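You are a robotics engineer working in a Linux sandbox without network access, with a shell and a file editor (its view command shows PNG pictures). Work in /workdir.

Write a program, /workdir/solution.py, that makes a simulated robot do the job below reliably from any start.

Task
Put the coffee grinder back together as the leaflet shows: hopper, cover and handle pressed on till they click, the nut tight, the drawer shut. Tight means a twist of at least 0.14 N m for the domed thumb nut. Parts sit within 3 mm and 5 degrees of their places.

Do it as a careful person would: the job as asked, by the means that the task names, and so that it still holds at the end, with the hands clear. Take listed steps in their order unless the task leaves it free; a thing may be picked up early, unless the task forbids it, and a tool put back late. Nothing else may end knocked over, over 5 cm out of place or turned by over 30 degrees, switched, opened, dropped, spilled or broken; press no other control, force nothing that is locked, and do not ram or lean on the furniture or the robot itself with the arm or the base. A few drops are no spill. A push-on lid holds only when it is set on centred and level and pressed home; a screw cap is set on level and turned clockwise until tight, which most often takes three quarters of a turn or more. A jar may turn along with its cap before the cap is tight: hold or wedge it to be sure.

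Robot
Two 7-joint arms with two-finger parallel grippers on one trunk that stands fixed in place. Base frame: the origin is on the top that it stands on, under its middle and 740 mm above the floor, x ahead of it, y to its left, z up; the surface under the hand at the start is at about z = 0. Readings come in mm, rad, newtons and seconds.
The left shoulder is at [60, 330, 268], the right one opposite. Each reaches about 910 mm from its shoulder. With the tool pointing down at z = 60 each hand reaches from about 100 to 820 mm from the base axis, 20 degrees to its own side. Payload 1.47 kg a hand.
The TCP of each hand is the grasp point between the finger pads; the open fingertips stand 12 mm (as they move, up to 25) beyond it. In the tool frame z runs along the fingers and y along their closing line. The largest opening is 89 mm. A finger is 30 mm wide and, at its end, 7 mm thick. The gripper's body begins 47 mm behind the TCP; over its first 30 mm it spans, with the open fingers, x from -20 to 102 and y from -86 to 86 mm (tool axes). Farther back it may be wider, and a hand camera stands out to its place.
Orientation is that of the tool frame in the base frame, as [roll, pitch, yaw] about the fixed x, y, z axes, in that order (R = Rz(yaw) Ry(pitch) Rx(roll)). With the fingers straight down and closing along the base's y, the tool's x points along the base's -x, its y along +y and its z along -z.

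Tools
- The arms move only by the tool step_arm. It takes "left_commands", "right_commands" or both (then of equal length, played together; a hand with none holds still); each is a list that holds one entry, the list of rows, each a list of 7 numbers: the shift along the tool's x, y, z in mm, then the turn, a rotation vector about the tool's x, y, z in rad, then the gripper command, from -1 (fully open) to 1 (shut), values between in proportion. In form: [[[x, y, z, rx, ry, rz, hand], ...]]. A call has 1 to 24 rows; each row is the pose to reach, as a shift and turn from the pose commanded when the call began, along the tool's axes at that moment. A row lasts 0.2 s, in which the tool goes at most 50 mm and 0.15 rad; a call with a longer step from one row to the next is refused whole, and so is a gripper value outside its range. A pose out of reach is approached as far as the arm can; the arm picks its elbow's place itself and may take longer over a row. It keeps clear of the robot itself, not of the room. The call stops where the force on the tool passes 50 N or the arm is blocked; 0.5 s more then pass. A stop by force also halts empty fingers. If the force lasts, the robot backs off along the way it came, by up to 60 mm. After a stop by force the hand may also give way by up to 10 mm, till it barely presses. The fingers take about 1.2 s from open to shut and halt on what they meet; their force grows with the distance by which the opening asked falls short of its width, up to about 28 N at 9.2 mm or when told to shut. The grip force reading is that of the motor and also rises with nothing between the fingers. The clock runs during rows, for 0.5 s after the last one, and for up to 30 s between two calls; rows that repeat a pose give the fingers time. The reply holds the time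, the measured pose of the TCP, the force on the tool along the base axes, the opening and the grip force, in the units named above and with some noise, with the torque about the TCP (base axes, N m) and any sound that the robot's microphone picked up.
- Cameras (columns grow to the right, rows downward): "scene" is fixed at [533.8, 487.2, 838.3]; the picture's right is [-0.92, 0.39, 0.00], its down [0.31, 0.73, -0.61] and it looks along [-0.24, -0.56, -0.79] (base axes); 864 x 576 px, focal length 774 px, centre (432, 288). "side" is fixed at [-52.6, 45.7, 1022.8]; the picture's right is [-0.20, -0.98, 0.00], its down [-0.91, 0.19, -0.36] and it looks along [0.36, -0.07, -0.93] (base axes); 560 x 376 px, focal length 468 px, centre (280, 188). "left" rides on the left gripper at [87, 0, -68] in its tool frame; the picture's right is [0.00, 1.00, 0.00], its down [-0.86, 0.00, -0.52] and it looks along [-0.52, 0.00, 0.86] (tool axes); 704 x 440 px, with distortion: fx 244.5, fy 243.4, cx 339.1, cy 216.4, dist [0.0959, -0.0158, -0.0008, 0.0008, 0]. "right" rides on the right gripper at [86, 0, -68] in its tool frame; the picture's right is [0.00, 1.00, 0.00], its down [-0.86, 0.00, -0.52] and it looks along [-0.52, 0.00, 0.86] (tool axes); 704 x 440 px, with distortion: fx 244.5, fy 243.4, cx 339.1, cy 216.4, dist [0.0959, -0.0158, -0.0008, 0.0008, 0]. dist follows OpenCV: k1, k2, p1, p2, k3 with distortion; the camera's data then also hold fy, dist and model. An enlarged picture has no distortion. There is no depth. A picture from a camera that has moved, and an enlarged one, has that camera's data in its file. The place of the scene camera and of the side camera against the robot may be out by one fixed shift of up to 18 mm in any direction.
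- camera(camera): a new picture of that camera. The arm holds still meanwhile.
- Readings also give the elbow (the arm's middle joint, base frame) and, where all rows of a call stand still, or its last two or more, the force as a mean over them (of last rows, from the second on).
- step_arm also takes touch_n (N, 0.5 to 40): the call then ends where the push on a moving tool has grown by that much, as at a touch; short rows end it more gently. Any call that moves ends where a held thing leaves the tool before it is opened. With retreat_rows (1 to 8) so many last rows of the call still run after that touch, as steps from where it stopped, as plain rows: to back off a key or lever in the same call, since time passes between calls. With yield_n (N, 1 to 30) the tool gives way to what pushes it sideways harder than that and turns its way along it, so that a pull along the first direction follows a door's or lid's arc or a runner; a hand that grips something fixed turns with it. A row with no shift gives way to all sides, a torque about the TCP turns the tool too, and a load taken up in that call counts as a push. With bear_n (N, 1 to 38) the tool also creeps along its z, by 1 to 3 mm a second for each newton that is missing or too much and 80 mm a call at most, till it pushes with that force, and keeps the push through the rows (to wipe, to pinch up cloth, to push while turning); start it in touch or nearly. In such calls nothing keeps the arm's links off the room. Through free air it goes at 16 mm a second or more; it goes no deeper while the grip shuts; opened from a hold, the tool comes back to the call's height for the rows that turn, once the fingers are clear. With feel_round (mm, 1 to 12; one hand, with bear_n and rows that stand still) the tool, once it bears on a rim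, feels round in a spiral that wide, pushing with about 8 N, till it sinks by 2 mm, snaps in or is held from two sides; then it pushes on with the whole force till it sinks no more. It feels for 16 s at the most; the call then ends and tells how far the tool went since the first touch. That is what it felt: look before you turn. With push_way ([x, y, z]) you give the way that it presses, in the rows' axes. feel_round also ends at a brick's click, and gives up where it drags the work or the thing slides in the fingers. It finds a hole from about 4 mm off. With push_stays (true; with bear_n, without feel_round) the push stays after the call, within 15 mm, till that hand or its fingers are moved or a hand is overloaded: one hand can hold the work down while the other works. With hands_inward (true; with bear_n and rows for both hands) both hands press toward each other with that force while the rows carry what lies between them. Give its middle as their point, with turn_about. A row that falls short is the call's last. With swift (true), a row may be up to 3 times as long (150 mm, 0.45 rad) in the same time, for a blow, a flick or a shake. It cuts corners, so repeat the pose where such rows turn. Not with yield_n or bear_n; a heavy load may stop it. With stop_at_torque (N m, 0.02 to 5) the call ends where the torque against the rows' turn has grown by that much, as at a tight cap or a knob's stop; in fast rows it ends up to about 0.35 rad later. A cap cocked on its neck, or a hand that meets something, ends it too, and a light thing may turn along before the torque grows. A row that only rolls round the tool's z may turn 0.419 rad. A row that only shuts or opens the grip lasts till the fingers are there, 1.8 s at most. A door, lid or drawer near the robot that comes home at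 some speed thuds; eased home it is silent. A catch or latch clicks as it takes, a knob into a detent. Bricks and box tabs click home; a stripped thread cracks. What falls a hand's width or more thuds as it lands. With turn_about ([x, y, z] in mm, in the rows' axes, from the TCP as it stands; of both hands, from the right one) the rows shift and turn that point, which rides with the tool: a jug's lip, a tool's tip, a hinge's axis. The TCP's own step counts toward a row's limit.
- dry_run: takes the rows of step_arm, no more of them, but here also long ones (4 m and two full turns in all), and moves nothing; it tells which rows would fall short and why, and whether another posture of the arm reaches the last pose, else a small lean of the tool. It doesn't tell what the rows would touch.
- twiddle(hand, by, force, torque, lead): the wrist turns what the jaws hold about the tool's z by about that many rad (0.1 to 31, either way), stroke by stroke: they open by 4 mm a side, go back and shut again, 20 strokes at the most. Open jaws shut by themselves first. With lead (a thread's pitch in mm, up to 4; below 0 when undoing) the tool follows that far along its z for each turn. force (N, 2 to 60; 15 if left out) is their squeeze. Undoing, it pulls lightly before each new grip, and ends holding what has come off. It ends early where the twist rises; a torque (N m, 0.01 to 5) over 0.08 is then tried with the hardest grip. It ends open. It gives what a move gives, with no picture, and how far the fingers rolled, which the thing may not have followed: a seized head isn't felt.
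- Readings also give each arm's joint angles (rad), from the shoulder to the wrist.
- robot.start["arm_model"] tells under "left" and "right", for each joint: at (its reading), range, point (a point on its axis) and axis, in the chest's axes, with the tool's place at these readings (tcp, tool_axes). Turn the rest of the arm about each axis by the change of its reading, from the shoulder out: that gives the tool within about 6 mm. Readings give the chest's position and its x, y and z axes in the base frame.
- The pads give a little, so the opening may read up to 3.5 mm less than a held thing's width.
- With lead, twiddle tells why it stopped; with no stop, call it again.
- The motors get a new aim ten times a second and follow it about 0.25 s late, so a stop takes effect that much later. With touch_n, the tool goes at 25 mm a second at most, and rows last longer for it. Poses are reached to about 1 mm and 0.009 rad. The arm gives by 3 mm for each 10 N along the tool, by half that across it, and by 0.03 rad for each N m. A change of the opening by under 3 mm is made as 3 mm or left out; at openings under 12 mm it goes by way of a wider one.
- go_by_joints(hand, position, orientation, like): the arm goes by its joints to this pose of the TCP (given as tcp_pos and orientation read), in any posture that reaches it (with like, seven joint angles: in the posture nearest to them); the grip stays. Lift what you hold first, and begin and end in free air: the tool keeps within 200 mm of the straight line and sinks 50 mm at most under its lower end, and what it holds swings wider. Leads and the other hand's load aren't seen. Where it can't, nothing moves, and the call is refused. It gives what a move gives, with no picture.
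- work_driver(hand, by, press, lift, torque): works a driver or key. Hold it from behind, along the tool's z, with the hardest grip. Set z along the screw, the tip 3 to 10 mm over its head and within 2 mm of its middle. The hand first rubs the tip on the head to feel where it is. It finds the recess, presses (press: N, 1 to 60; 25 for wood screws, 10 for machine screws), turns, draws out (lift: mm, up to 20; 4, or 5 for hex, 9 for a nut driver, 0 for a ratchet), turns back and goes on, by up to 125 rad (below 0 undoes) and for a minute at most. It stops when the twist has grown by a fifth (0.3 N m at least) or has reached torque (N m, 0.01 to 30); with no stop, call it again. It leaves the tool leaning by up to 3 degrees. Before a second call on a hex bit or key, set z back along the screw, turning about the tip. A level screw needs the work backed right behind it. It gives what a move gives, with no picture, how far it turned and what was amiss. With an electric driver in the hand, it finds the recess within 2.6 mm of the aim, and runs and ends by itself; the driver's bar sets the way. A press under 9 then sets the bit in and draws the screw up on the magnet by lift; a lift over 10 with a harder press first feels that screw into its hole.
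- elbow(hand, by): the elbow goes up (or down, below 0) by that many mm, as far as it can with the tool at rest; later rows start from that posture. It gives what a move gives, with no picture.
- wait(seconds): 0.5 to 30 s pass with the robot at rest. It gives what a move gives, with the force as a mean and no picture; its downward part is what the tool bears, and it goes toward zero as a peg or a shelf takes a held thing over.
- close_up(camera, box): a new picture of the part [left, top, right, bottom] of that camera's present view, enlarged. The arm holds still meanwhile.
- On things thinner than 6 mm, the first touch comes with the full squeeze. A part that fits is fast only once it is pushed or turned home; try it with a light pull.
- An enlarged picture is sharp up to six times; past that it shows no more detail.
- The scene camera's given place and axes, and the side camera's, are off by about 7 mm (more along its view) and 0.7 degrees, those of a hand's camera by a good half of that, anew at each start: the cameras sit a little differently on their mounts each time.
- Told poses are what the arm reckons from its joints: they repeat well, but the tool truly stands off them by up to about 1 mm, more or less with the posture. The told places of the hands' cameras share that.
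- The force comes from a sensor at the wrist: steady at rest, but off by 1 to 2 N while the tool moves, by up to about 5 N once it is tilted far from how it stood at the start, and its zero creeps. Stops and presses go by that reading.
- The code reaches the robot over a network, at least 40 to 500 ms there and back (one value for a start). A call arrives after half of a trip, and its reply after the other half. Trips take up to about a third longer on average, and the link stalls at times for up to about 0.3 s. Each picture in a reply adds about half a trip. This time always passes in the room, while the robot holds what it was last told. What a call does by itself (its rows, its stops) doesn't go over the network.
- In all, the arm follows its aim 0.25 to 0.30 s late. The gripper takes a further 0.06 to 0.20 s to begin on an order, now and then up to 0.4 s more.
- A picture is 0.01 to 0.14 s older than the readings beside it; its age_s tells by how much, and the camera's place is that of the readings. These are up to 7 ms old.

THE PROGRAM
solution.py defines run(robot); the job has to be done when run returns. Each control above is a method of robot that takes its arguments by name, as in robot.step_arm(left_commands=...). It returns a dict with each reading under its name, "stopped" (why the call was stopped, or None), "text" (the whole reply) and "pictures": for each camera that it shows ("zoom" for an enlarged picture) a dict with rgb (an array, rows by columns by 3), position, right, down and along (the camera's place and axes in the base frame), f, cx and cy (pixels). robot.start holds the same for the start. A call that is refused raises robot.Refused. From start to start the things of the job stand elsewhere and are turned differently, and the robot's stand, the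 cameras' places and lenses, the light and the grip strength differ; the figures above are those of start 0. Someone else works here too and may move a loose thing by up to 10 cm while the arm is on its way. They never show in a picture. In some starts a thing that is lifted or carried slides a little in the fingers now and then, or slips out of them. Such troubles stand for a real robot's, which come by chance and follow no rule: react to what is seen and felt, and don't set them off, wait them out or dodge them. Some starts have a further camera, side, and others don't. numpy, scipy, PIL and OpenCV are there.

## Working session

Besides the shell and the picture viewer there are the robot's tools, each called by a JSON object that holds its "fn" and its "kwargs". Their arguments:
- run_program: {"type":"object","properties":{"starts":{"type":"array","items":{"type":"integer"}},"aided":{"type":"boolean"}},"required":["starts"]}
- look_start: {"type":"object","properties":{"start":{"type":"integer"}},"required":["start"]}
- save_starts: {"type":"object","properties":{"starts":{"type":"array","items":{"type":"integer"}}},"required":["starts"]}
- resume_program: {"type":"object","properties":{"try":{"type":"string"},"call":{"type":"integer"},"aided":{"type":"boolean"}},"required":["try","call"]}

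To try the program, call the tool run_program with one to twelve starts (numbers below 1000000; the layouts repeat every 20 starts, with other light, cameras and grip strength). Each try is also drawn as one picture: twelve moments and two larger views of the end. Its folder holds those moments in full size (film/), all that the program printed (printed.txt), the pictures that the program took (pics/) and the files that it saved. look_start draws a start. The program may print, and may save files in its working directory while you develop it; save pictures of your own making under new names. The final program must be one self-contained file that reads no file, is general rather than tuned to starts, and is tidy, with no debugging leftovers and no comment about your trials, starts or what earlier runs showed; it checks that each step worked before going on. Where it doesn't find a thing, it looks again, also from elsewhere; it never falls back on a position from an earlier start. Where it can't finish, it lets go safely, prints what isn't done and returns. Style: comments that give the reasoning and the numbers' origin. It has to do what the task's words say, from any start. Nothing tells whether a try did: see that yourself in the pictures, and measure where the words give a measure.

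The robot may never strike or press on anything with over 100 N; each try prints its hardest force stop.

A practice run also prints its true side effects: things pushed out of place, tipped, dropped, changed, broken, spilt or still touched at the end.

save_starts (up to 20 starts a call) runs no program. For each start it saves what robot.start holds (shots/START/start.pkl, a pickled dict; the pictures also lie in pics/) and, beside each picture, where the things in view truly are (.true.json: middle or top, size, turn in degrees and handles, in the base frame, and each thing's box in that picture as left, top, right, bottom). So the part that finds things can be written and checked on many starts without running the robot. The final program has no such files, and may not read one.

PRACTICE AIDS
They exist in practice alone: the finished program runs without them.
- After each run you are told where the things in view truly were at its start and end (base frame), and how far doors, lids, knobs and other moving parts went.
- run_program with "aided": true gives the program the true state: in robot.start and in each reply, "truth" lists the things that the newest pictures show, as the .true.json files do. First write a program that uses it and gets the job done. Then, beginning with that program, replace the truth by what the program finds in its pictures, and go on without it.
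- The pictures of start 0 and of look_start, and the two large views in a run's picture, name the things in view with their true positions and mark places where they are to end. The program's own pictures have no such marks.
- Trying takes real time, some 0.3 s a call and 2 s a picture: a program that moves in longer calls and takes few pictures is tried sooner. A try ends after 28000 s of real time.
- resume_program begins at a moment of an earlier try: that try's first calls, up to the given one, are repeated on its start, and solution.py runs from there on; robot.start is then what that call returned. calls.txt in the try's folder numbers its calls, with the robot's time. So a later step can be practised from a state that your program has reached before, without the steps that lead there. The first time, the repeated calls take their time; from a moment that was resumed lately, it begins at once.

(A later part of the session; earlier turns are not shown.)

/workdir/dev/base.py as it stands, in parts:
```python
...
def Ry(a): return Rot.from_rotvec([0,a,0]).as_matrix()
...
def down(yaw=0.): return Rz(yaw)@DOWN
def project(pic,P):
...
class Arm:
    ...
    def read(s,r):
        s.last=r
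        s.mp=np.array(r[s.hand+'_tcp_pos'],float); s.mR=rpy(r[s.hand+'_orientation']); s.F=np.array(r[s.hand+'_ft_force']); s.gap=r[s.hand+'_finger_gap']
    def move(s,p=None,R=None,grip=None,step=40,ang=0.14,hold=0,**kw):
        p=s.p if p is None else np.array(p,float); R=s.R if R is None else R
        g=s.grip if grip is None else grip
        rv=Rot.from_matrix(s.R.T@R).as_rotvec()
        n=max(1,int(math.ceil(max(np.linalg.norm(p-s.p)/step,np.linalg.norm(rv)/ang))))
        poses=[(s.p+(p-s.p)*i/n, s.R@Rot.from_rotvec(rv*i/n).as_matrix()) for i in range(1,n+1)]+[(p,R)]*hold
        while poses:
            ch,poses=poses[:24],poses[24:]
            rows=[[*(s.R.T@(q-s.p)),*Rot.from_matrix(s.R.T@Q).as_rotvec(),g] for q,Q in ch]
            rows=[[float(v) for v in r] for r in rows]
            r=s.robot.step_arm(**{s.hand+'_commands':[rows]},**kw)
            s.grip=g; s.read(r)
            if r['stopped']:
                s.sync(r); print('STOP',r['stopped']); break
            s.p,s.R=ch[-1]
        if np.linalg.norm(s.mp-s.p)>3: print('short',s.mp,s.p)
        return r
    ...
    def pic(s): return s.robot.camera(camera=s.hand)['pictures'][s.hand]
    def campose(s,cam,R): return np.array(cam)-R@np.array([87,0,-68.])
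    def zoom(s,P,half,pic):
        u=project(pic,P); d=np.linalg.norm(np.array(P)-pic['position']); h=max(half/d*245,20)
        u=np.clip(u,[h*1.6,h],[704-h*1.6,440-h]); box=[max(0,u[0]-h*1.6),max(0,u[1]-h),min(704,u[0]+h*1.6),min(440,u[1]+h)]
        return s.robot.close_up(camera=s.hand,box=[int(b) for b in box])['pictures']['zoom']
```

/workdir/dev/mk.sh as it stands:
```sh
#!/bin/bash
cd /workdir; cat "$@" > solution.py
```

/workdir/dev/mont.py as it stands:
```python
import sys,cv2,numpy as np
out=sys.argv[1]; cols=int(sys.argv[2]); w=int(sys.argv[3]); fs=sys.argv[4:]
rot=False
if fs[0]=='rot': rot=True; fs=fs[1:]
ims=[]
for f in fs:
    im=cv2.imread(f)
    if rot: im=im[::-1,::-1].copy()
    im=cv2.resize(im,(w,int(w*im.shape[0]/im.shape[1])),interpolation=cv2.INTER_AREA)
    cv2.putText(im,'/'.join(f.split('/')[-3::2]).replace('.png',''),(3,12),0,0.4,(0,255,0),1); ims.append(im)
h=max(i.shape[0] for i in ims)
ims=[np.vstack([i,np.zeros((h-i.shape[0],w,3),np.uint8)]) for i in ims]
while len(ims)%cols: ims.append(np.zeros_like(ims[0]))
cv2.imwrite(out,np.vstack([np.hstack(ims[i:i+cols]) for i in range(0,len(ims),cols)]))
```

View /workdir/v/a.png

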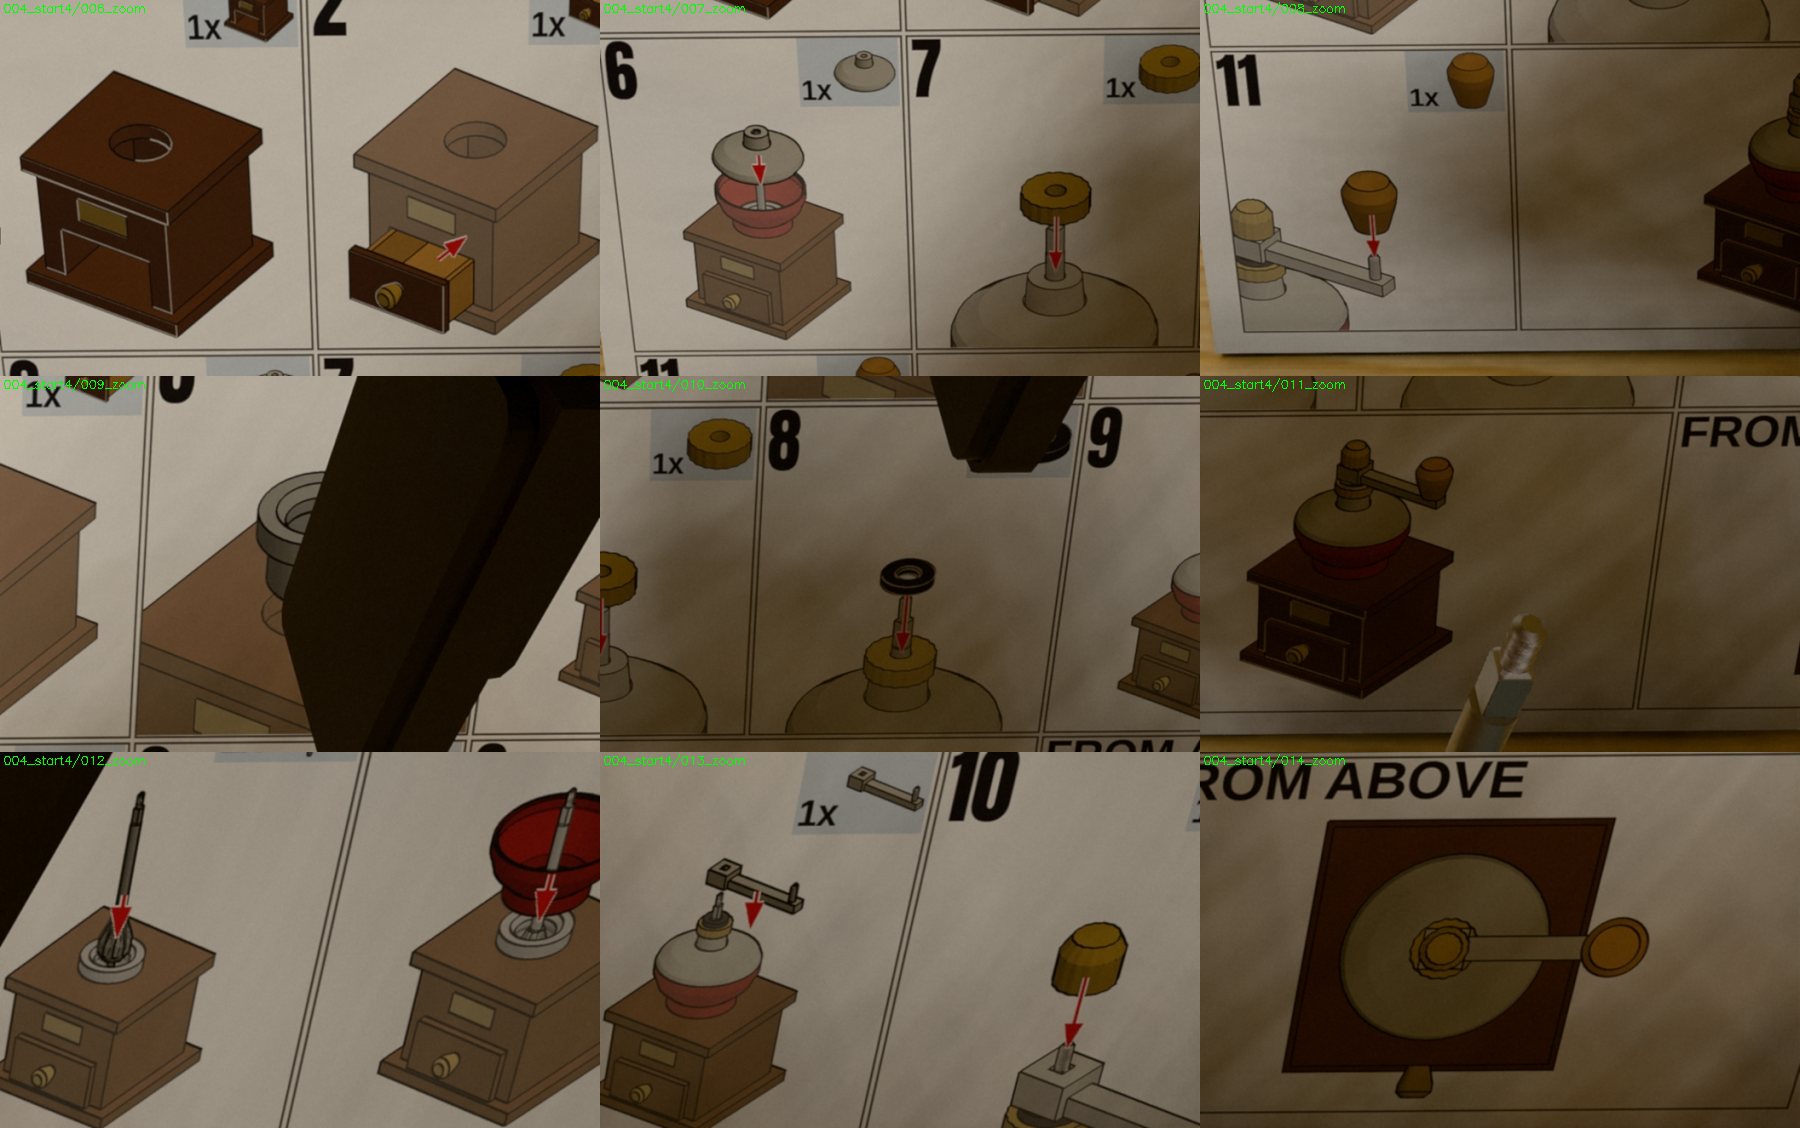

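```bash
cd /workdir; cat >> dev/base.py <<'E'

SAVE=[]
def keep(tag,arm,pic):
    d=dict(pic); d['tag']=tag; d['hand']=arm.hand; d['tcp']=arm.mp.copy(); d['R']=arm.mR.copy(); d['gap']=arm.gap; SAVE.append(d)
def dump(): pickle.dump(SAVE,open('pics.pkl','wb'))
def lookat(arm,P,yaw,tilt,dist,off=0.):
    """camera at dist from P, P off the optical axis by off (toward picture top)"""
    R=down(yaw)@Ry(-tilt); a=math.atan2(0.518,0.8555)-off
    d=R@np.array([-math.sin(a),0,math.cos(a)])
    return arm.campose(np.array(P)-d*dist,R),R
E
cat > dev/e2.py <<'E'
def run(robot):
    L=Arm(robot,'left'); Q=Arm(robot,'right')
    T={t['name']:np.array(t['centre']) for t in robot.start['truth']}
    def view(a,name,P,yaw,tilt,dist,half,off=0.15,up=True):
        p,R=lookat(a,P,yaw,tilt,dist,off)
        if up:
            a.move([a.p[0],a.p[1],max(a.p[2],220)]); a.move([p[0],p[1],max(p[2],220)],R)
        a.move(p,R,hold=2); pic=a.pic(); keep(name+'_w',a,pic)
        if half: keep(name,a,a.zoom(P,half,pic))
        print(name,a.mp,a.last[a.hand+'_joint angles'])
    Q.move([300,-380,330])
    H=T['grinder housing']+[0,0,47]
    for yaw,tilt in ((0,-0.3),(-1.5,-0.3),(-0.8,0.2),(0.4,0),(-2.2,-0.2)):
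        view(L,'cal',H,yaw,tilt,240,90)
    view(L,'housing',T['grinder housing']+[-50,0,0],0,0.55,215,60,0.1)
    view(L,'housing',T['grinder housing']+[0,50,0],-1.57,0.55,215,60,0.1)
    for n,h in (('bean hopper',40),('hopper cover',40),('burr ring',26),('crank handle',22)):
        view(L,n,T[n],-0.8 if n!='bean hopper' else -0.2,0.6,170,h,0.15)
        view(L,n,T[n],-0.8 if n!='bean hopper' else -0.2,-0.2,170,h*1.3,0.34)
    L.move([L.p[0],L.p[1],300]); L.move([300,300,330],down(0))
    for yaw,tilt in ((0,-0.3),(1.5,-0.3),(0.8,0.2),(-0.4,0)):
        view(Q,'cal',H,yaw,tilt,240,90)
    S=T['burr spindle']
    view(Q,'spindle_top',S+[0,0,60],0,0.7,150,20)
    view(Q,'spindle_top',S+[0,0,70],0,-0.2,150,15,0.34)
    view(Q,'spindle',S+[0,0,-30],0,0.4,190,50)
    for n,h in (('knurled collar',20),('fibre washer',20),('domed thumb nut',20),('grinder crank',40),('grounds drawer',55)):
        view(Q,n,T[n],0,0.45,190,h,0.05)
        view(Q,n,T[n],0,-0.2,190,h*1.2,0.34)
    dump()
E
dev/mk.sh dev/base.py dev/e2.py
```

```text
(no output)
```

{"fn": "run_program", "kwargs": {"starts": [15], "aided": true}}

```text
start 15: the program ran to its end; ended at 131 s after 163 calls; force stops 35, the hardest at 91 N; side effects: none; picture: runs/005_start15/film.png
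truly, at the start (base frame, mm): grounds drawer middle [253.0, -246.0, 29.0], turned 107.0 degrees; burr ring middle [298.0, -11.0, 26.0], turned 0.0 degrees; burr spindle middle [475.0, -180.0, 86.0], turned -90.0 degrees; knurled collar middle [475.0, -250.0, 20.0], turned -90.0 degrees; fibre washer middle [415.0, -250.0, 20.0], turned -90.0 degrees; grinder crank middle [390.0, -203.0, 26.0], turned -113.0 degrees; bean hopper middle [464.0, 174.0, 32.0], turned 26.0 degrees; hopper cover middle [343.0, 115.0, 29.0], turned -90.0 degrees; domed thumb nut middle [477.0, -312.0, 10.0], turned -23.0 degrees; crank handle middle [278.0, 203.0, 17.0], turned 34.0 degrees; grinder housing middle [420.0, -55.0, 58.0], turned -90.0 degrees; coffee grinder work board middle [365.0, -55.0, 21.0], turned -90.0 degrees; coffee grinder leaflet middle [630.0, -220.0, 133.0], turned -90.0 degrees
truly, at the end (base frame, mm): grounds drawer middle [253.0, -246.0, 29.0], turned 107.0 degrees; burr ring middle [298.0, -11.0, 26.0], turned 0.0 degrees; burr spindle middle [475.0, -180.0, 86.0], turned -90.0 degrees; knurled collar middle [475.0, -250.0, 20.0], turned -90.0 degrees; fibre washer middle [415.0, -250.0, 20.0], turned -90.0 degrees; grinder crank middle [390.0, -203.0, 26.0], turned -113.0 degrees; bean hopper middle [464.0, 174.0, 32.0], turned 26.0 degrees; hopper cover middle [343.0, 115.0, 29.0], turned -90.0 degrees; domed thumb nut middle [477.0, -312.0, 10.0], turned -23.0 degrees; crank handle middle [278.0, 203.0, 17.0], turned 34.0 degrees
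e force on the tool passed its limit at 50 N (the readings are from after the stop); the commanded pose is now the measured one
STOP stopped in row 3 (right hand): the force on the tool passed its limit at 62 N (the readings are from after the stop); the commanded pose is now the measured one
domed thumb nut [ 323.  -507.9  313.1] [0.908, -1.847, -0.806, 2.344, -0.848, 1.752, -2.752]
STOP stopped in row 3 (right hand): the force on the tool passed its limit at 68 N (the readings are from after the stop); the commanded pose is now the measured one
STOP stopped in row 2 (right hand): the force on the tool passed its limit at 50 N (the readings are from after the stop); the commanded pose is now the measured one
domed thumb nut [ 345.1 -508.5  308.7] [0.965, -1.77, -0.845, 2.299, -0.869, 1.737, -2.747]
STOP stopped in row 3 (right hand): the force on the tool passed its limit at 62 N (the readings are from after the stop); the commanded pose is now the measured one
STOP stopped in row 3 (right hand): the force on the tool passed its limit at 71 N (the readings are from after the stop); the commanded pose is now the measured one
grinder crank [ 343.3 -507.1  308.5] [0.904, -1.817, -0.86, 2.351, -0.869, 1.67, -2.695]
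STOP stopped in row 2 (right hand): the force on the tool passed its limit at 50 N (the readings are from after the stop); the commanded pose is now the measured one
STOP stopped in row 2 (right hand): the force on the tool passed its limit at 50 N (the readings are from after the stop); the commanded pose is now the measured one
grinder crank [ 346.  -508.3  308.8] [0.908, -1.78, -0.86, 2.344, -0.873, 1.669, -2.684]
STOP stopped in row 3 (right hand): the force on the tool passed its limit at 70 N (the readings are from after the stop); the commanded pose is now the measured one
STOP stopped in row 3 (right hand): the force on the tool passed its limit at 58 N (the readings are from after the stop); the commanded pose is now the measured one
grounds drawer [ 329.2 -506.9  302.4] [0.801, -1.792, -0.878, 2.405, -0.838, 1.632, -2.642]
STOP stopped in row 3 (right hand): the force on the tool passed its limit at 64 N (the readings are from after the stop); the commanded pose is now the measured one
STOP stopped in row 3 (right hand): the force on the tool passed its limit at 57 N (the readings are from after the stop); the commanded pose is now the measured one
grounds drawer [ 326.4 -506.4  304.7] [0.798, -1.751, -0.873, 2.389, -0.81, 1.641, -2.621]
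```

```bash
cd /workdir; head -20 runs/005_start15/printed.txt; python3 dev/mont.py v/a.png 3 600 rot $(ls runs/005_start15/pics/*zoom.png | sed -n '1p;3p;6,15p')
```

```text
STOP stopped in row 3 (right hand): the force on the tool passed its limit at 53 N (the readings are from after the stop); the commanded pose is now the measured one
cal [460.5 -54.8 253.2] [0.653, 0.49, 0.042, 1.29, 0.171, 1.593, -2.464]
short [426.9 -90.6 252.9] [422.85670432 -95.28358725 253.2571755 ]
short [426.5 -90.9 252.9] [422.85670432 -95.28358725 253.2571755 ]
cal [426.5 -90.9 252.9] [0.291, 1.311, 1.932, 1.077, -1.475, 2.309, -3.061]
short [426.5 -91.  252.8] [422.85670432 -95.28358725 253.2571755 ]
short [389.4 -29.7 254.2] [395.17123834 -29.43534968 254.46939318]
short [389.7 -29.7 254.4] [395.17123834 -29.43534968 254.46939318]
cal [389.7 -29.7 254.4] [-0.276, 1.58, 2.168, 2.004, -1.501, 2.016, -2.103]
short [389.7 -29.7 254.4] [395.17123834 -29.43534968 254.46939318]
cal [414.  -54.6 258.7] [-0.115, 1.443, 2.08, 1.639, -1.384, 2.07, -1.002]
short [407.2 -69.8 256.7] [405.06267896 -75.52123606 256.54825489]
short [407.3 -69.8 256.7] [405.06267896 -75.52123606 256.54825489]
cal [407.3 -69.8 256.7] [0.115, 1.468, 2.129, 1.473, -1.55, 2.314, -3.061]
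short [407.3 -69.8 256.7] [405.06267896 -75.52123606 256.54825489]
short [ 313.3 -119.9  216.8] [299.44368209 -55.         220.        ]
short [ 316.2 -121.   159.4] [299.44368209 -55.         162.66953143]
housing [ 316.2 -121.   159.4] [0.316, 1.52, 1.864, 1.763, -1.803, 2.346, -0.536]
short [ 313.1 -120.7  217.1] [299.44368209 -55.         220.        ]
short [333.8  49.  213.4] [419.94381412  65.55629554 220.        ]
```

View /workdir/v/a.png

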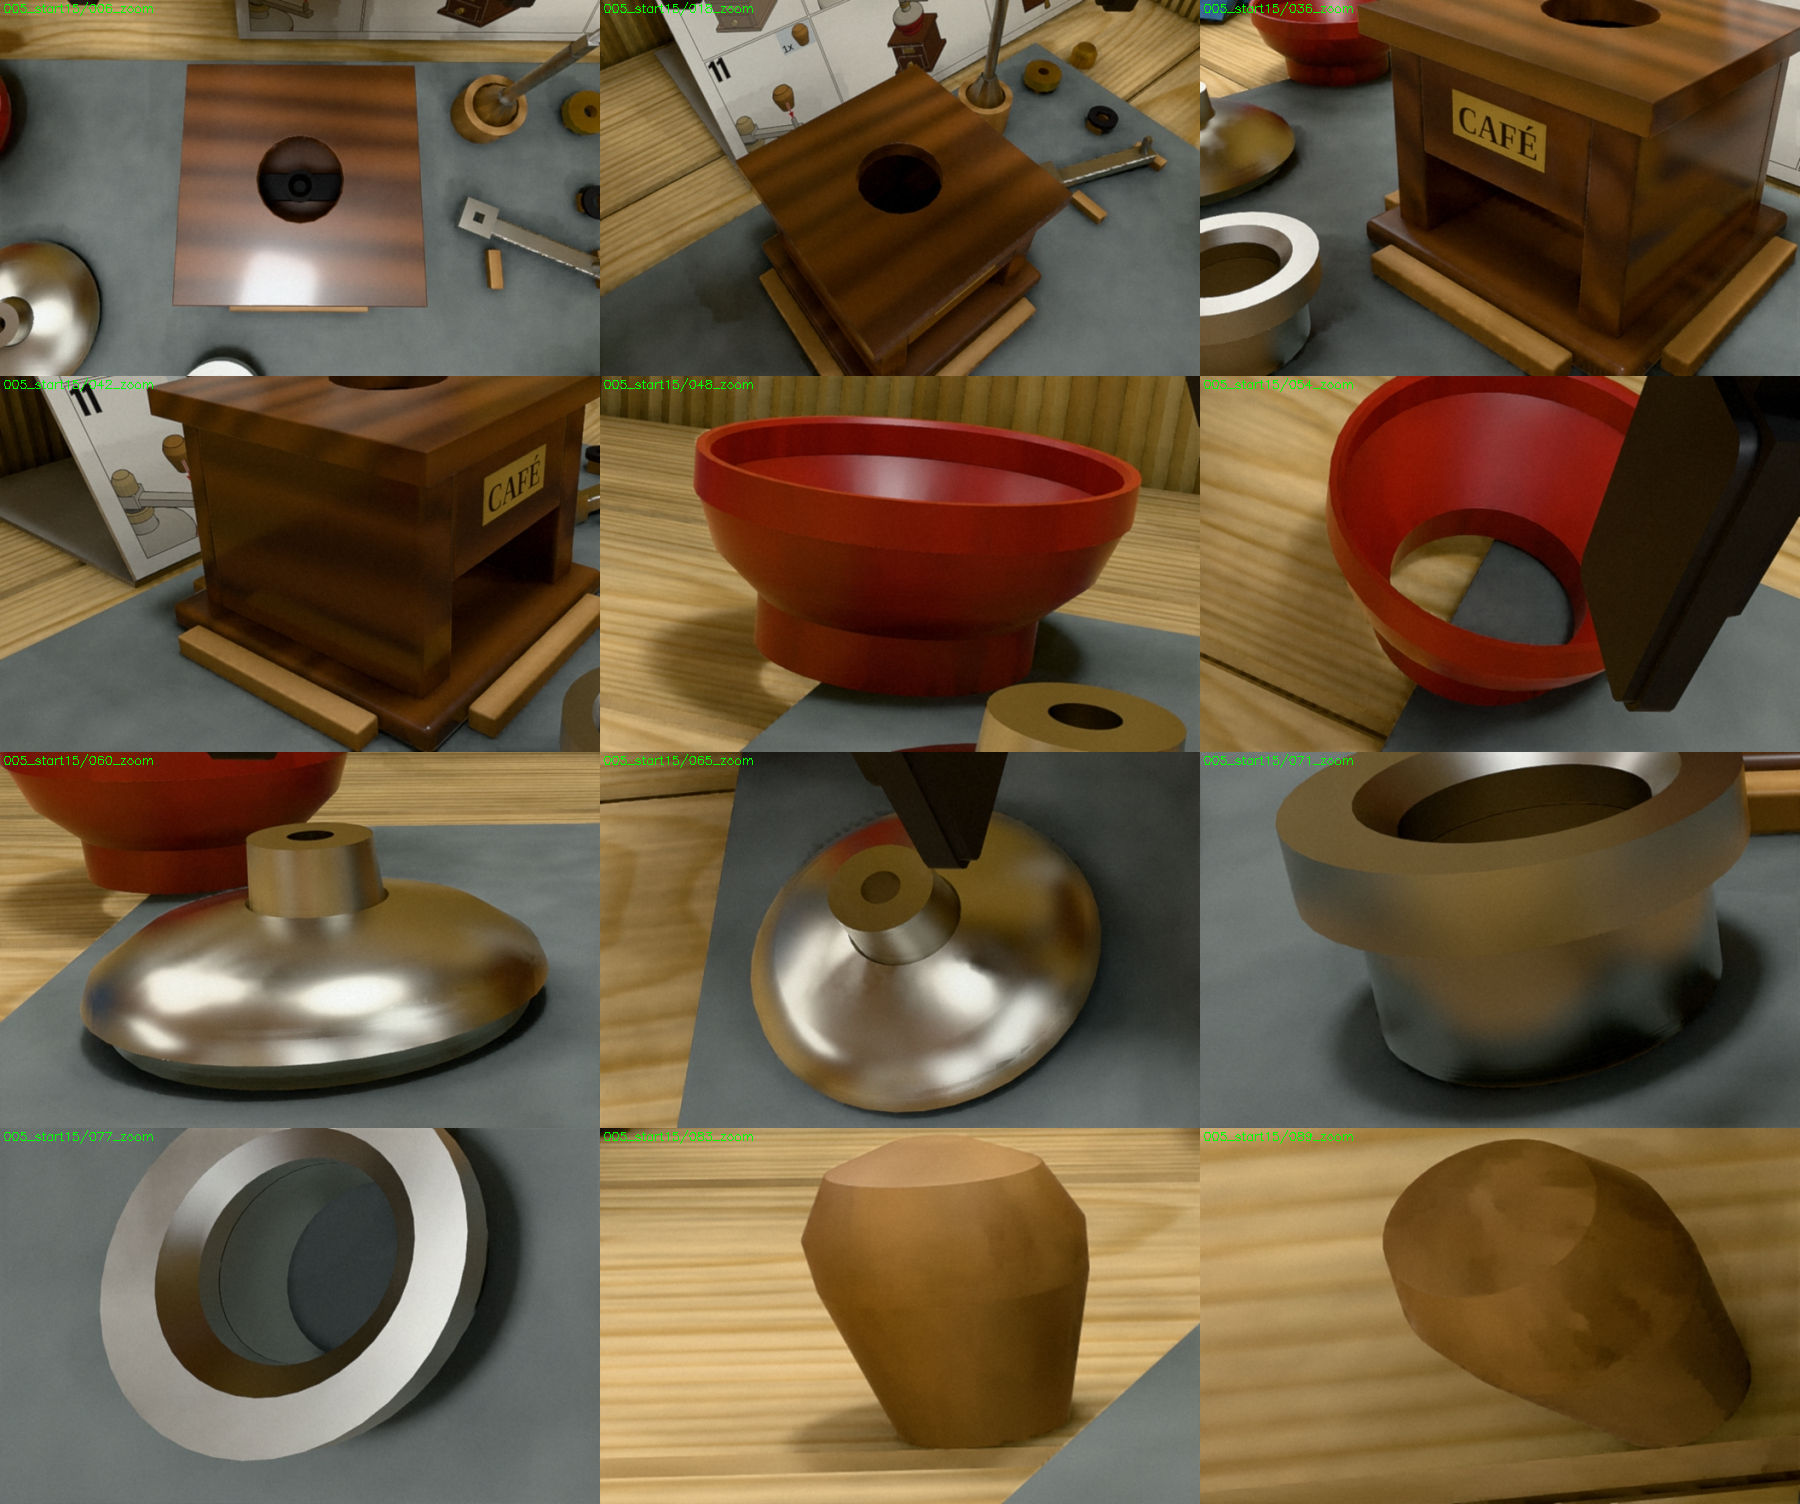

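```bash
cd /workdir; cat > dev/t1.py <<'E'
exec(open('dev/base.py').read())
def bp(pic,u,z):
    d=pic['along']+pic['right']*(u[0]-pic['cx'])/pic['f']+pic['down']*(u[1]-pic['cy'])/pic['f']
    return (pic['position']+d*(z-pic['position'][2])/d[2]).round()
S=lambda s:pickle.load(open(f'shots/{s}/start.pkl','rb'))
p=S(0)['pictures']['scene']
for u in [(200,190),(300,165),(410,135),(428,131),(133,490),(150,576),(287,432)]: print(0,u,bp(p,u,0))
p=S(16)['pictures']['scene']
for u in [(1113-864,806-576),(1312-864,789-576),(1328-864,787-576),(948-864,1000-576),(1113-864,973-576)]: print(16,u,bp(p,u,0))
p=S(4)['pictures']['scene']
for u in [(497,160),(655,250),(218,222),(292,288),(492,158)]: print(4,u,bp(p,u,0))
p=S(11)['pictures']['scene']
for u in [(1160-864,197),(1490-864,333),(1510-864,375),(1050-864,437),(1305-864,425),(1305-864,393)]: print(11,u,bp(p,u,0))
for s in (0,9): print(S(s)['arm_model']['right'])
E
python3 dev/t1.py; python3 dev/mont.py v/a.png 2 800 runs/005_start15/film/05* runs/005_start15/film/11* shots/9/pics/000_right.png shots/15/pics/000_right.png
```

```text
0 (200, 190) [ 535. -416.    0.]
0 (300, 165) [ 380. -410.    0.]
0 (410, 135) [ 196. -408.   -0.]
0 (428, 131) [ 166. -406.    0.]
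0 (133, 490) [710.  28.   0.]
0 (150, 576) [710. 132.   0.]
0 (287, 432) [528.  25.   0.]
16 (249, 230) [ 529. -497.    0.]
16 (448, 213) [ 184. -494.    0.]
16 (464, 211) [ 155. -496.    0.]
16 (84, 424) [715. -53.   0.]
16 (249, 397) [525. -65.   0.]
4 (497, 160) [ 530. -514.   -0.]
4 (655, 250) [ 232. -532.    0.]
4 (218, 222) [ 732. -106.    0.]
4 (292, 288) [ 550. -105.    0.]
4 (492, 158) [ 539. -511.    0.]
11 (296, 197) [674. 503.   0.]
11 (626, 333) [ 277. -453.    0.]
11 (646, 375) [ 173. -476.    0.]
11 (186, 437) [-39. 536.   0.]
11 (441, 425) [27. -5.  0.]
11 (441, 393) [95. -1.  0.]
{'at': [-0.92468, -0.89919, 0.43912, 2.20208, 0.34697, 1.77744, 2.57454], 'range': [[-3.05433, 3.05433], [-2.02458, 2.05949], [-3.05433, 3.05433], [-0.05236, 3.15905], [-3.05433, 3.05433], [-1.65806, 3.10669], [-3.05433, 3.05433]], 'point': [[60.0, -330.0, 0.0], [60.0, -330.0, 0.0], [-78.1, -146.9, 182.3], [-42.5, -157.0, 219.5], [241.9, -306.7, 361.0], [241.9, -306.7, 361.0], [306.0, -347.4, 264.0]], 'axis': [[0.0, 0.0, 1.0], [0.7984, 0.6021, 0.0], [-0.4714, 0.6251, 0.6222], [0.5634, 0.7562, -0.3328], [0.8259, -0.5252, 0.2049], [0.5366, 0.8439, 0.0], [-0.0003, 0.0002, -1.0]], 'slides': [False, False, False, False, False, False, False], 'tcp': [306.0, -347.4, 114.2], 'tool_axes': [[-1.0, -0.0006, 0.0003], [-0.0006, 1.0, 0.0002], [-0.0003, 0.0002, -1.0]]}
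{'at': [0.94143, -0.80233, -1.51564, 1.68197, 2.33473, -1.52926, -0.50999], 'range': [[-3.05433, 3.05433], [-2.02458, 2.05949], [-3.05433, 3.05433], [-0.05236, 3.15905], [-3.05433, 3.05433], [-1.65806, 3.10669], [-3.05433, 3.05433]], 'point': [[60.0, -330.0, 0.0], [60.0, -330.0, 0.0], [-64.0, -500.3, 203.7], [-20.4, -529.5, 205.8], [252.6, -746.5, 246.7], [252.6, -746.5, 246.7], [186.4, -710.0, 149.4]], 'axis': [[0.0, 0.0, 1.0], [-0.8084, 0.5887, 0.0], [-0.4232, -0.5812, 0.6951], [0.364, 0.5935, 0.7178], [0.8715, -0.4889, -0.0378], [-0.4891, -0.8722, 0.0054], [0.0006, -0.0066, -1.0]], 'slides': [False, False, False, False, False, False, False], 'tcp': [186.5, -711.0, -0.4], 'tool_axes': [[-1.0, 0.001, -0.0006], [0.001, 1.0, -0.0066], [0.0006, -0.0066, -1.0]]}
```

View /workdir/v/a.png

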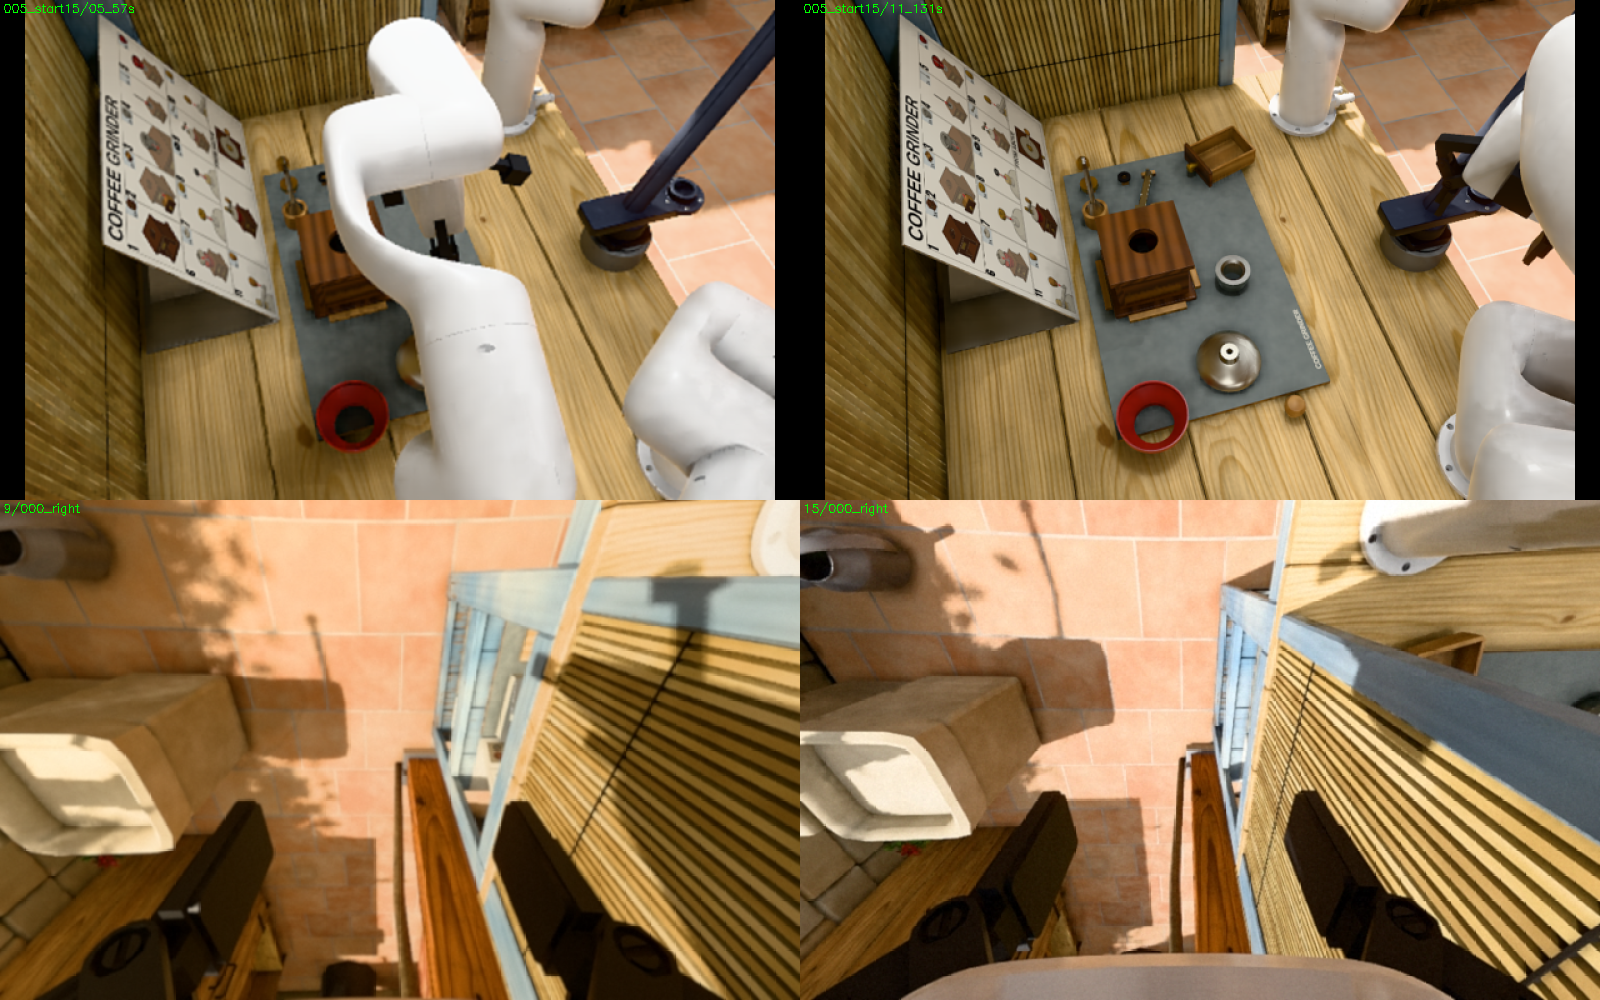

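```bash
cd /workdir; sed -i "s/s.sync(r); print('STOP',r\['stopped'\]); break/s.sync(r); print('STOP',r['stopped'])\n                if not kw: dump(); raise SystemExit\n                break/" dev/base.py
cat > dev/e3.py <<'E'
def run(robot):
    L=Arm(robot,'left'); Q=Arm(robot,'right')
    T={t['name']:np.array(t['centre']) for t in robot.start['truth']}
    r=Q.move([280,-280,620]); print(r['right_joint angles'],r['right_elbow'])
    def view(a,name,P,yaw,tilt,dist,half,off=0.15,up=True,zs=220):
        p,R=lookat(a,P,yaw,tilt,dist,off)
        if up:
            a.move([a.p[0],a.p[1],max(a.p[2],zs)]); 
            y0=math.atan2(-a.R[0,1],a.R[1,1]); y0=y0+2*math.pi if y0<-1.2 else y0
            if abs(yaw-y0)>2: a.move(None,down((yaw+y0)/2))
            a.move([p[0],p[1],max(p[2],zs)],R)
        a.move(p,R,hold=2); pic=a.pic(); keep(name+'_w',a,pic)
        if half: keep(name,a,a.zoom(P,half,pic))
        print(name,a.mp,a.last[a.hand+'_joint angles'])
    sc=robot.start['pictures']['scene']
    if sc['position'][1]>600:
        P=np.array([400,20,240.]); d=P+[0,0,100]-sc['position']; d/=np.linalg.norm(d)
        z=np.array([0,0,-1.]); z-=d*(z@d); z/=np.linalg.norm(z)
        def shot():
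            u=project(sc,L.p-L.R[:,2]*110); b=[int(v) for v in (u[0]-240,max(0,u[1]-160),u[0]+240,max(0,u[1]-160)+320)]
            keep('grip',L,robot.close_up(camera='scene',box=b)['pictures']['zoom'])
        R=np.column_stack([np.cross(-d,z),-d,z]); L.move(P,R,hold=2); shot()
        R=np.column_stack([d,np.cross(z,d),z]); L.move(P,R,hold=2); shot()
        for g in (0,0.5,1):
            r=L.move(grip=g,hold=8); print(g,L.gap); shot(); keep('fing',L,L.pic())
        dump(); return
    H=T['grinder housing']+[0,0,47]
    for yaw,tilt in ((0,-0.3),(1.5,-0.3),(3.1,-0.3),(2.3,0),(0.8,0.2)):
        view(L,'cal',H,yaw,tilt,240,90)
    S=T['burr spindle']
    view(L,'spindle_top',S+[0,0,60],-0.3,0.7,150,20)
    view(L,'spindle_top',S+[0,0,70],0,-0.2,150,15,0.34)
    view(L,'spindle',S+[0,0,-30],0,0.4,200,50,0.1)
    for n,h in (('knurled collar',20),('fibre washer',20),('domed thumb nut',20),('grinder crank',40)):
        view(L,n,T[n],0,0.45,250,h,0.05)
        view(L,n,T[n],0,-0.0,240,h*1.2,0.54)
    n='grounds drawer'
    view(L,n,T[n],2.3,0.3,200,60,0.05)
    view(L,n,T[n],3.1,-0.2,220,70,0.34)
    view(L,n,T[n],4.0,0.4,200,60,0.05)
    view(L,'housing',T['grinder housing']+[-50,0,-10],0,0.5,160,50,0.1)
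    view(L,'hole',H+[0,0,-20],0,-0.3,150,30,0.245)
    dump()
E
dev/mk.sh dev/base.py dev/e3.py
```

```text
(no output)
```

{"fn": "run_program", "kwargs": {"starts": [16,12], "aided": true}}

```text
start 16: the program ran to its end; ended at 18 s after 14 calls; force stops 0; side effects: none; picture: runs/006_start16/film.png
truly, at the start (base frame, mm): grounds drawer middle [226.0, -227.0, 29.0], turned 98.0 degrees; burr ring middle [203.0, -74.0, 22.0], turned 66.0 degrees; burr spindle middle [475.0, -230.0, 86.0], turned -90.0 degrees; knurled collar middle [475.0, -300.0, 20.0], turned -90.0 degrees; fibre washer middle [415.0, -300.0, 20.0], turned -90.0 degrees; grinder crank middle [373.0, -260.0, 30.0], turned -90.0 degrees; bean hopper middle [473.0, 113.0, 32.0], turned -157.0 degrees; hopper cover middle [229.0, 173.0, 20.0], turned 135.0 degrees; domed thumb nut middle [403.0, -366.0, 10.0], turned 34.0 degrees; crank handle middle [310.0, -104.0, 27.0], turned 101.0 degrees; grinder housing middle [420.0, -105.0, 58.0], turned -90.0 degrees; coffee grinder work board middle [365.0, -105.0, 21.0], turned -90.0 degrees; coffee grinder leaflet middle [630.0, -270.0, 133.0], turned -90.0 degrees
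truly, at the end (base frame, mm): grounds drawer middle [226.0, -227.0, 29.0], turned 98.0 degrees; burr ring middle [203.0, -74.0, 22.0], turned 66.0 degrees; burr spindle middle [475.0, -230.0, 86.0], turned -90.0 degrees; knurled collar middle [475.0, -300.0, 20.0], turned -90.0 degrees; fibre washer middle [415.0, -300.0, 20.0], turned -90.0 degrees; grinder crank middle [373.0, -260.0, 30.0], turned -90.0 degrees; bean hopper middle [473.0, 113.0, 32.0], turned -157.0 degrees; hopper cover middle [229.0, 173.0, 20.0], turned 135.0 degrees; domed thumb nut middle [403.0, -366.0, 10.0], turned 34.0 degrees; crank handle middle [310.0, -104.0, 27.0], turned 101.0 degrees; grinder housing middle [420.0, -105.0, 58.0], turned -90.0 degrees; coffee grinder work board middle [365.0, -105.0, 21.0], turned -90.0 degrees; coffee grinder leaflet middle [630.0, -270.0, 133.0], turned -90.0 degrees; little blue t-shirt middle [486.0, 383.0, 35.0], its own corners (two of the hem, then the upper outer ends) [[411.0, 385.0, 2.0], [477.0, 390.0, 1.0], [539.0, 292.0, 1.0], [428.0, 465.0, 1.0]], the middle of its top edge [575.0, 360.0, 2.0], 21% lying open
[-1.023, -0.405, 0.562, 1.0, 0.339, 2.459, 2.911] [44.9, -252.1, 554.9]
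0 44.1
0.5 22.1
1 0.0

start 12: the program ran to its end; ended at 142 s after 108 calls; force stops 0; side effects: none; picture: runs/006_start12/film.png
truly, at the start (base frame, mm): grounds drawer middle [183.0, -63.0, 29.0], turned 160.0 degrees; burr ring middle [186.0, 92.0, 26.0], turned 40.0 degrees; burr spindle middle [425.0, -180.0, 86.0], turned -90.0 degrees; knurled collar middle [425.0, -250.0, 20.0], turned -90.0 degrees; fibre washer middle [365.0, -250.0, 20.0], turned -90.0 degrees; grinder crank middle [325.0, -284.0, 22.0], turned -30.0 degrees; bean hopper middle [407.0, 204.0, 27.0], turned -105.0 degrees; hopper cover middle [293.0, 115.0, 29.0], turned -90.0 degrees; domed thumb nut middle [363.0, -160.0, 20.0], turned -25.0 degrees; crank handle middle [211.0, 178.0, 27.0], turned 82.0 degrees; grinder housing middle [370.0, -55.0, 58.0], turned -90.0 degrees; coffee grinder work board middle [315.0, -55.0, 21.0], turned -90.0 degrees; coffee grinder leaflet middle [580.0, -220.0, 133.0], turned -90.0 degrees; orange hand towel middle [502.0, -490.0, 573.0], its own corners [[650.0, -484.0, 422.0], [355.0, -474.0, 417.0], [357.0, -491.0, 439.0], [649.0, -495.0, 434.0]], 5% lying open; blue hand towel middle [158.0, -487.0, 585.0], its own corners [[285.0, -486.0, 433.0], [48.0, -479.0, 444.0], [23.0, -490.0, 456.0], [293.0, -497.0, 461.0]], 6% lying open; little blue t-shirt middle [436.0, 433.0, 35.0], its own corners (two of the hem, then the upper outer ends) [[361.0, 435.0, 2.0], [427.0, 440.0, 1.0], [489.0, 342.0, 1.0], [378.0, 515.0, 1.0]], the middle of its top edge [525.0, 410.0, 2.0], 21% lying open
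truly, at the end (base frame, mm): grounds drawer middle [183.0, -63.0, 29.0], turned 160.0 degrees; burr ring middle [186.0, 92.0, 26.0], turned 40.0 degrees; burr spindle middle [425.0, -180.0, 86.0], turned -90.0 degrees; knurled collar middle [425.0, -250.0, 20.0], turned -90.0 degrees; fibre washer middle [365.0, -250.0, 20.0], turned -90.0 degrees; grinder crank middle [325.0, -283.0, 22.0], turned -30.0 degrees; bean hopper middle [407.0, 205.0, 27.0], turned -105.0 degrees; hopper cover middle [293.0, 115.0, 29.0], turned -90.0 degrees; domed thumb nut middle [363.0, -160.0, 20.0], turned -25.0 degrees; crank handle middle [211.0, 178.0, 27.0], turned 82.0 degrees; grinder housing middle [371.0, -54.0, 58.0], turned -91.0 degrees; coffee grinder work board middle [315.0, -55.0, 21.0], turned -90.0 degrees; coffee grinder leaflet middle [580.0, -220.0, 133.0], turned -90.0 degrees; blue hand towel middle [158.0, -487.0, 585.0], its own corners [[285.0, -486.0, 433.0], [48.0, -479.0, 444.0], [23.0, -490.0, 456.0], [293.0, -497.0, 461.0]], 6% lying open; orange hand towel middle [502.0, -490.0, 573.0], its own corners [[650.0, -484.0, 422.0], [355.0, -474.0, 417.0], [357.0, -491.0, 439.0], [649.0, -495.0, 434.0]], 5% lying open; alembic leaflet middle [584.0, -185.0, -222.0], turned -90.0 degrees
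-0.941, 0.866, -1.22]
short [ 283.7 -155.5  193.9] [ 268.37299124 -160.          220.        ]
short [ 463.1 -159.1  200.3] [ 448.93216759 -160.          220.        ]
short [ 465.  -158.4  171.6] [ 448.93216759 -160.          191.99762443]
domed thumb nut [ 465.  -158.4  171.6] [0.445, 0.679, 0.632, 1.379, -0.438, 1.192, -2.033]
short [ 464.3 -158.6  200.4] [ 448.93216759 -160.          220.        ]
short [ 299.9 -248.   194.5] [ 230.37299124 -284.          220.        ]
short [ 295.6 -248.3  130.7] [ 230.37299124 -284.          145.15887789]
grinder crank [ 295.6 -248.3  130.7] [0.852, 0.613, 0.557, 1.614, -0.801, 1.03, -1.405]
short [ 300.1 -247.8  194.6] [ 230.37299124 -284.          220.        ]
short [ 456.7 -250.   181.6] [ 410.93216759 -284.          220.        ]
short [ 455.9 -249.7  155.7] [ 410.93216759 -284.          193.99762443]
grinder crank [ 455.9 -249.7  155.7] [0.759, 1.084, 0.597, 0.674, -0.499, 1.484, -2.042]
short [ 457.5 -249.5  181.8] [ 410.93216759 -284.          220.        ]
short [ 457.3 -249.5  181.4] [ 410.93216759 -284.          220.        ]
short [258.5 -54.8 185.4] [209.30852412 -92.44485909 220.        ]
short [256.6 -55.6  95.1] [209.30852412 -92.44485909 129.88293128]
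grounds drawer [256.6 -55.6  95.1] [0.67, 0.307, 0.412, 2.056, -0.033, 1.103, 0.239]
short [258.4 -54.4 185.3] [209.30852412 -92.44485909 220.        ]
short [162.  -21.  187.4] [112.28378044 -60.05702752 220.        ]
short [160.  -22.1 132.8] [112.28378044 -60.05702752 165.06906333]
grounds drawer [160.  -22.1 132.8] [0.665, -0.314, 0.714, 2.613, 0.058, 0.712, 1.258]
short [161.4 -21.7 188. ] [112.28378044 -60.05702752 220.        ]
short [264.7  11.8 184.5] [215.26394471 -25.64411816 220.        ]
short [260.5   9.5  92.4] [215.26394471 -25.64411816 125.43692216]
grounds drawer [260.5   9.5  92.4] [0.538, -0.065, 0.307, 2.578, 0.7, 0.709, 1.114]
short [265.3  11.4 185. ] [215.26394471 -25.64411816 220.        ]
short [264.8  11.2 184.5] [215.26394471 -25.64411816 220.        ]
short [348.8 -19.  182.5] [299.3227392 -55.        220.       ]
short [350.7 -35.8 112.7] [299.3227392  -55.         123.82466646]
housing [350.7 -35.8 112.7] [0.674, 0.04, 0.284, 2.461, -0.939, 0.44, -1.363]
short [348.  -18.8 181.8] [299.3227392 -55.        220.       ]
short [482.  -20.8 180. ] [433.10150304 -55.         220.        ]
short [480.3 -21.4 103.8] [433.10150304 -55.         144.32683802]
hole [480.3 -21.4 103.8] [0.552, 0.597, 0.087, 1.557, 0.148, 1.255, -2.59]
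```

```bash
cd /workdir; head -16 runs/006_start12/printed.txt; cat > dev/t2.py <<'E'
exec(open('dev/base.py').read())
S=pickle.load(open('runs/006_start16/pics.pkl','rb'))
ims=[]
for d in S:
    if d['tag']!='grip': continue
    im=d['rgb'][:,:,::-1].copy(); im=(255*(im/255.)**0.7).astype(np.uint8)
    R=d['R'];p=d['tcp']; ax=0 if len(ims)==0 else 1
    for z in range(-260,40,20):
        for a in range(-120,121,20):
            q=np.zeros(3); q[ax]=a;q[2]=z
            u=project(d,p+R@q); cv2.circle(im,tuple(int(v) for v in u),1 if (a or z) else 3,(0,255,0) if a%100 or z%100 else (0,0,255),-1)
    ims.append(im[:,200:664])
cv2.imwrite('v/a.png',np.hstack([ims[i] for i in (0,1,2,4)]))
E
python3 dev/t2.py
```

```text
[-1.1, -0.426, 0.574, 0.997, 0.37, 2.471, 2.869] [49.1, -245.1, 552.7]
cal [410.5 -54.9 253.2] [0.801, 0.344, -0.077, 1.506, 0.223, 1.522, -2.452]
cal [372.4 -14.6 253.6] [0.806, -0.164, -0.063, 2.208, 0.278, 0.929, -1.045]
cal [329.5 -53.3 253.7] [0.674, -0.147, 0.37, 2.176, -0.243, 0.951, 1.127]
cal [373.1 -59.3 258.6] [0.639, 0.084, 0.265, 1.855, -0.026, 1.204, 0.07]
cal [345.3 -80.7 254.6] [0.668, 0.136, 0.407, 1.81, -0.257, 1.279, -1.182]
spindle_top [ 402.5 -173.3  218.6] [0.703, 0.234, 0.405, 1.979, -1.026, 0.67, -1.618]
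short [ 491.1 -179.6  221.3] [ 496.08888252 -180.          222.0697562 ]
short [ 490.7 -179.8  221.7] [ 496.08888252 -180.          222.0697562 ]
spindle_top [ 490.7 -179.8  221.7] [0.738, 1.103, 0.463, 0.374, -0.29, 1.787, -2.231]
short [ 490.7 -179.8  221.6] [ 496.08888252 -180.          222.0697562 ]
short [ 376.3 -177.6  214. ] [ 382.09165518 -180.          220.        ]
short [ 379.5 -178.2  154.1] [ 382.09165518 -180.          160.07586364]
spindle [ 379.5 -178.2  154.1] [0.764, 0.415, 0.408, 1.822, -0.761, 0.867, -1.543]
short [ 376.4 -177.6  213.8] [ 382.09165518 -180.          220.        ]
short [ 325.  -246.5  211.6] [ 330.37299124 -250.          220.        ]
```

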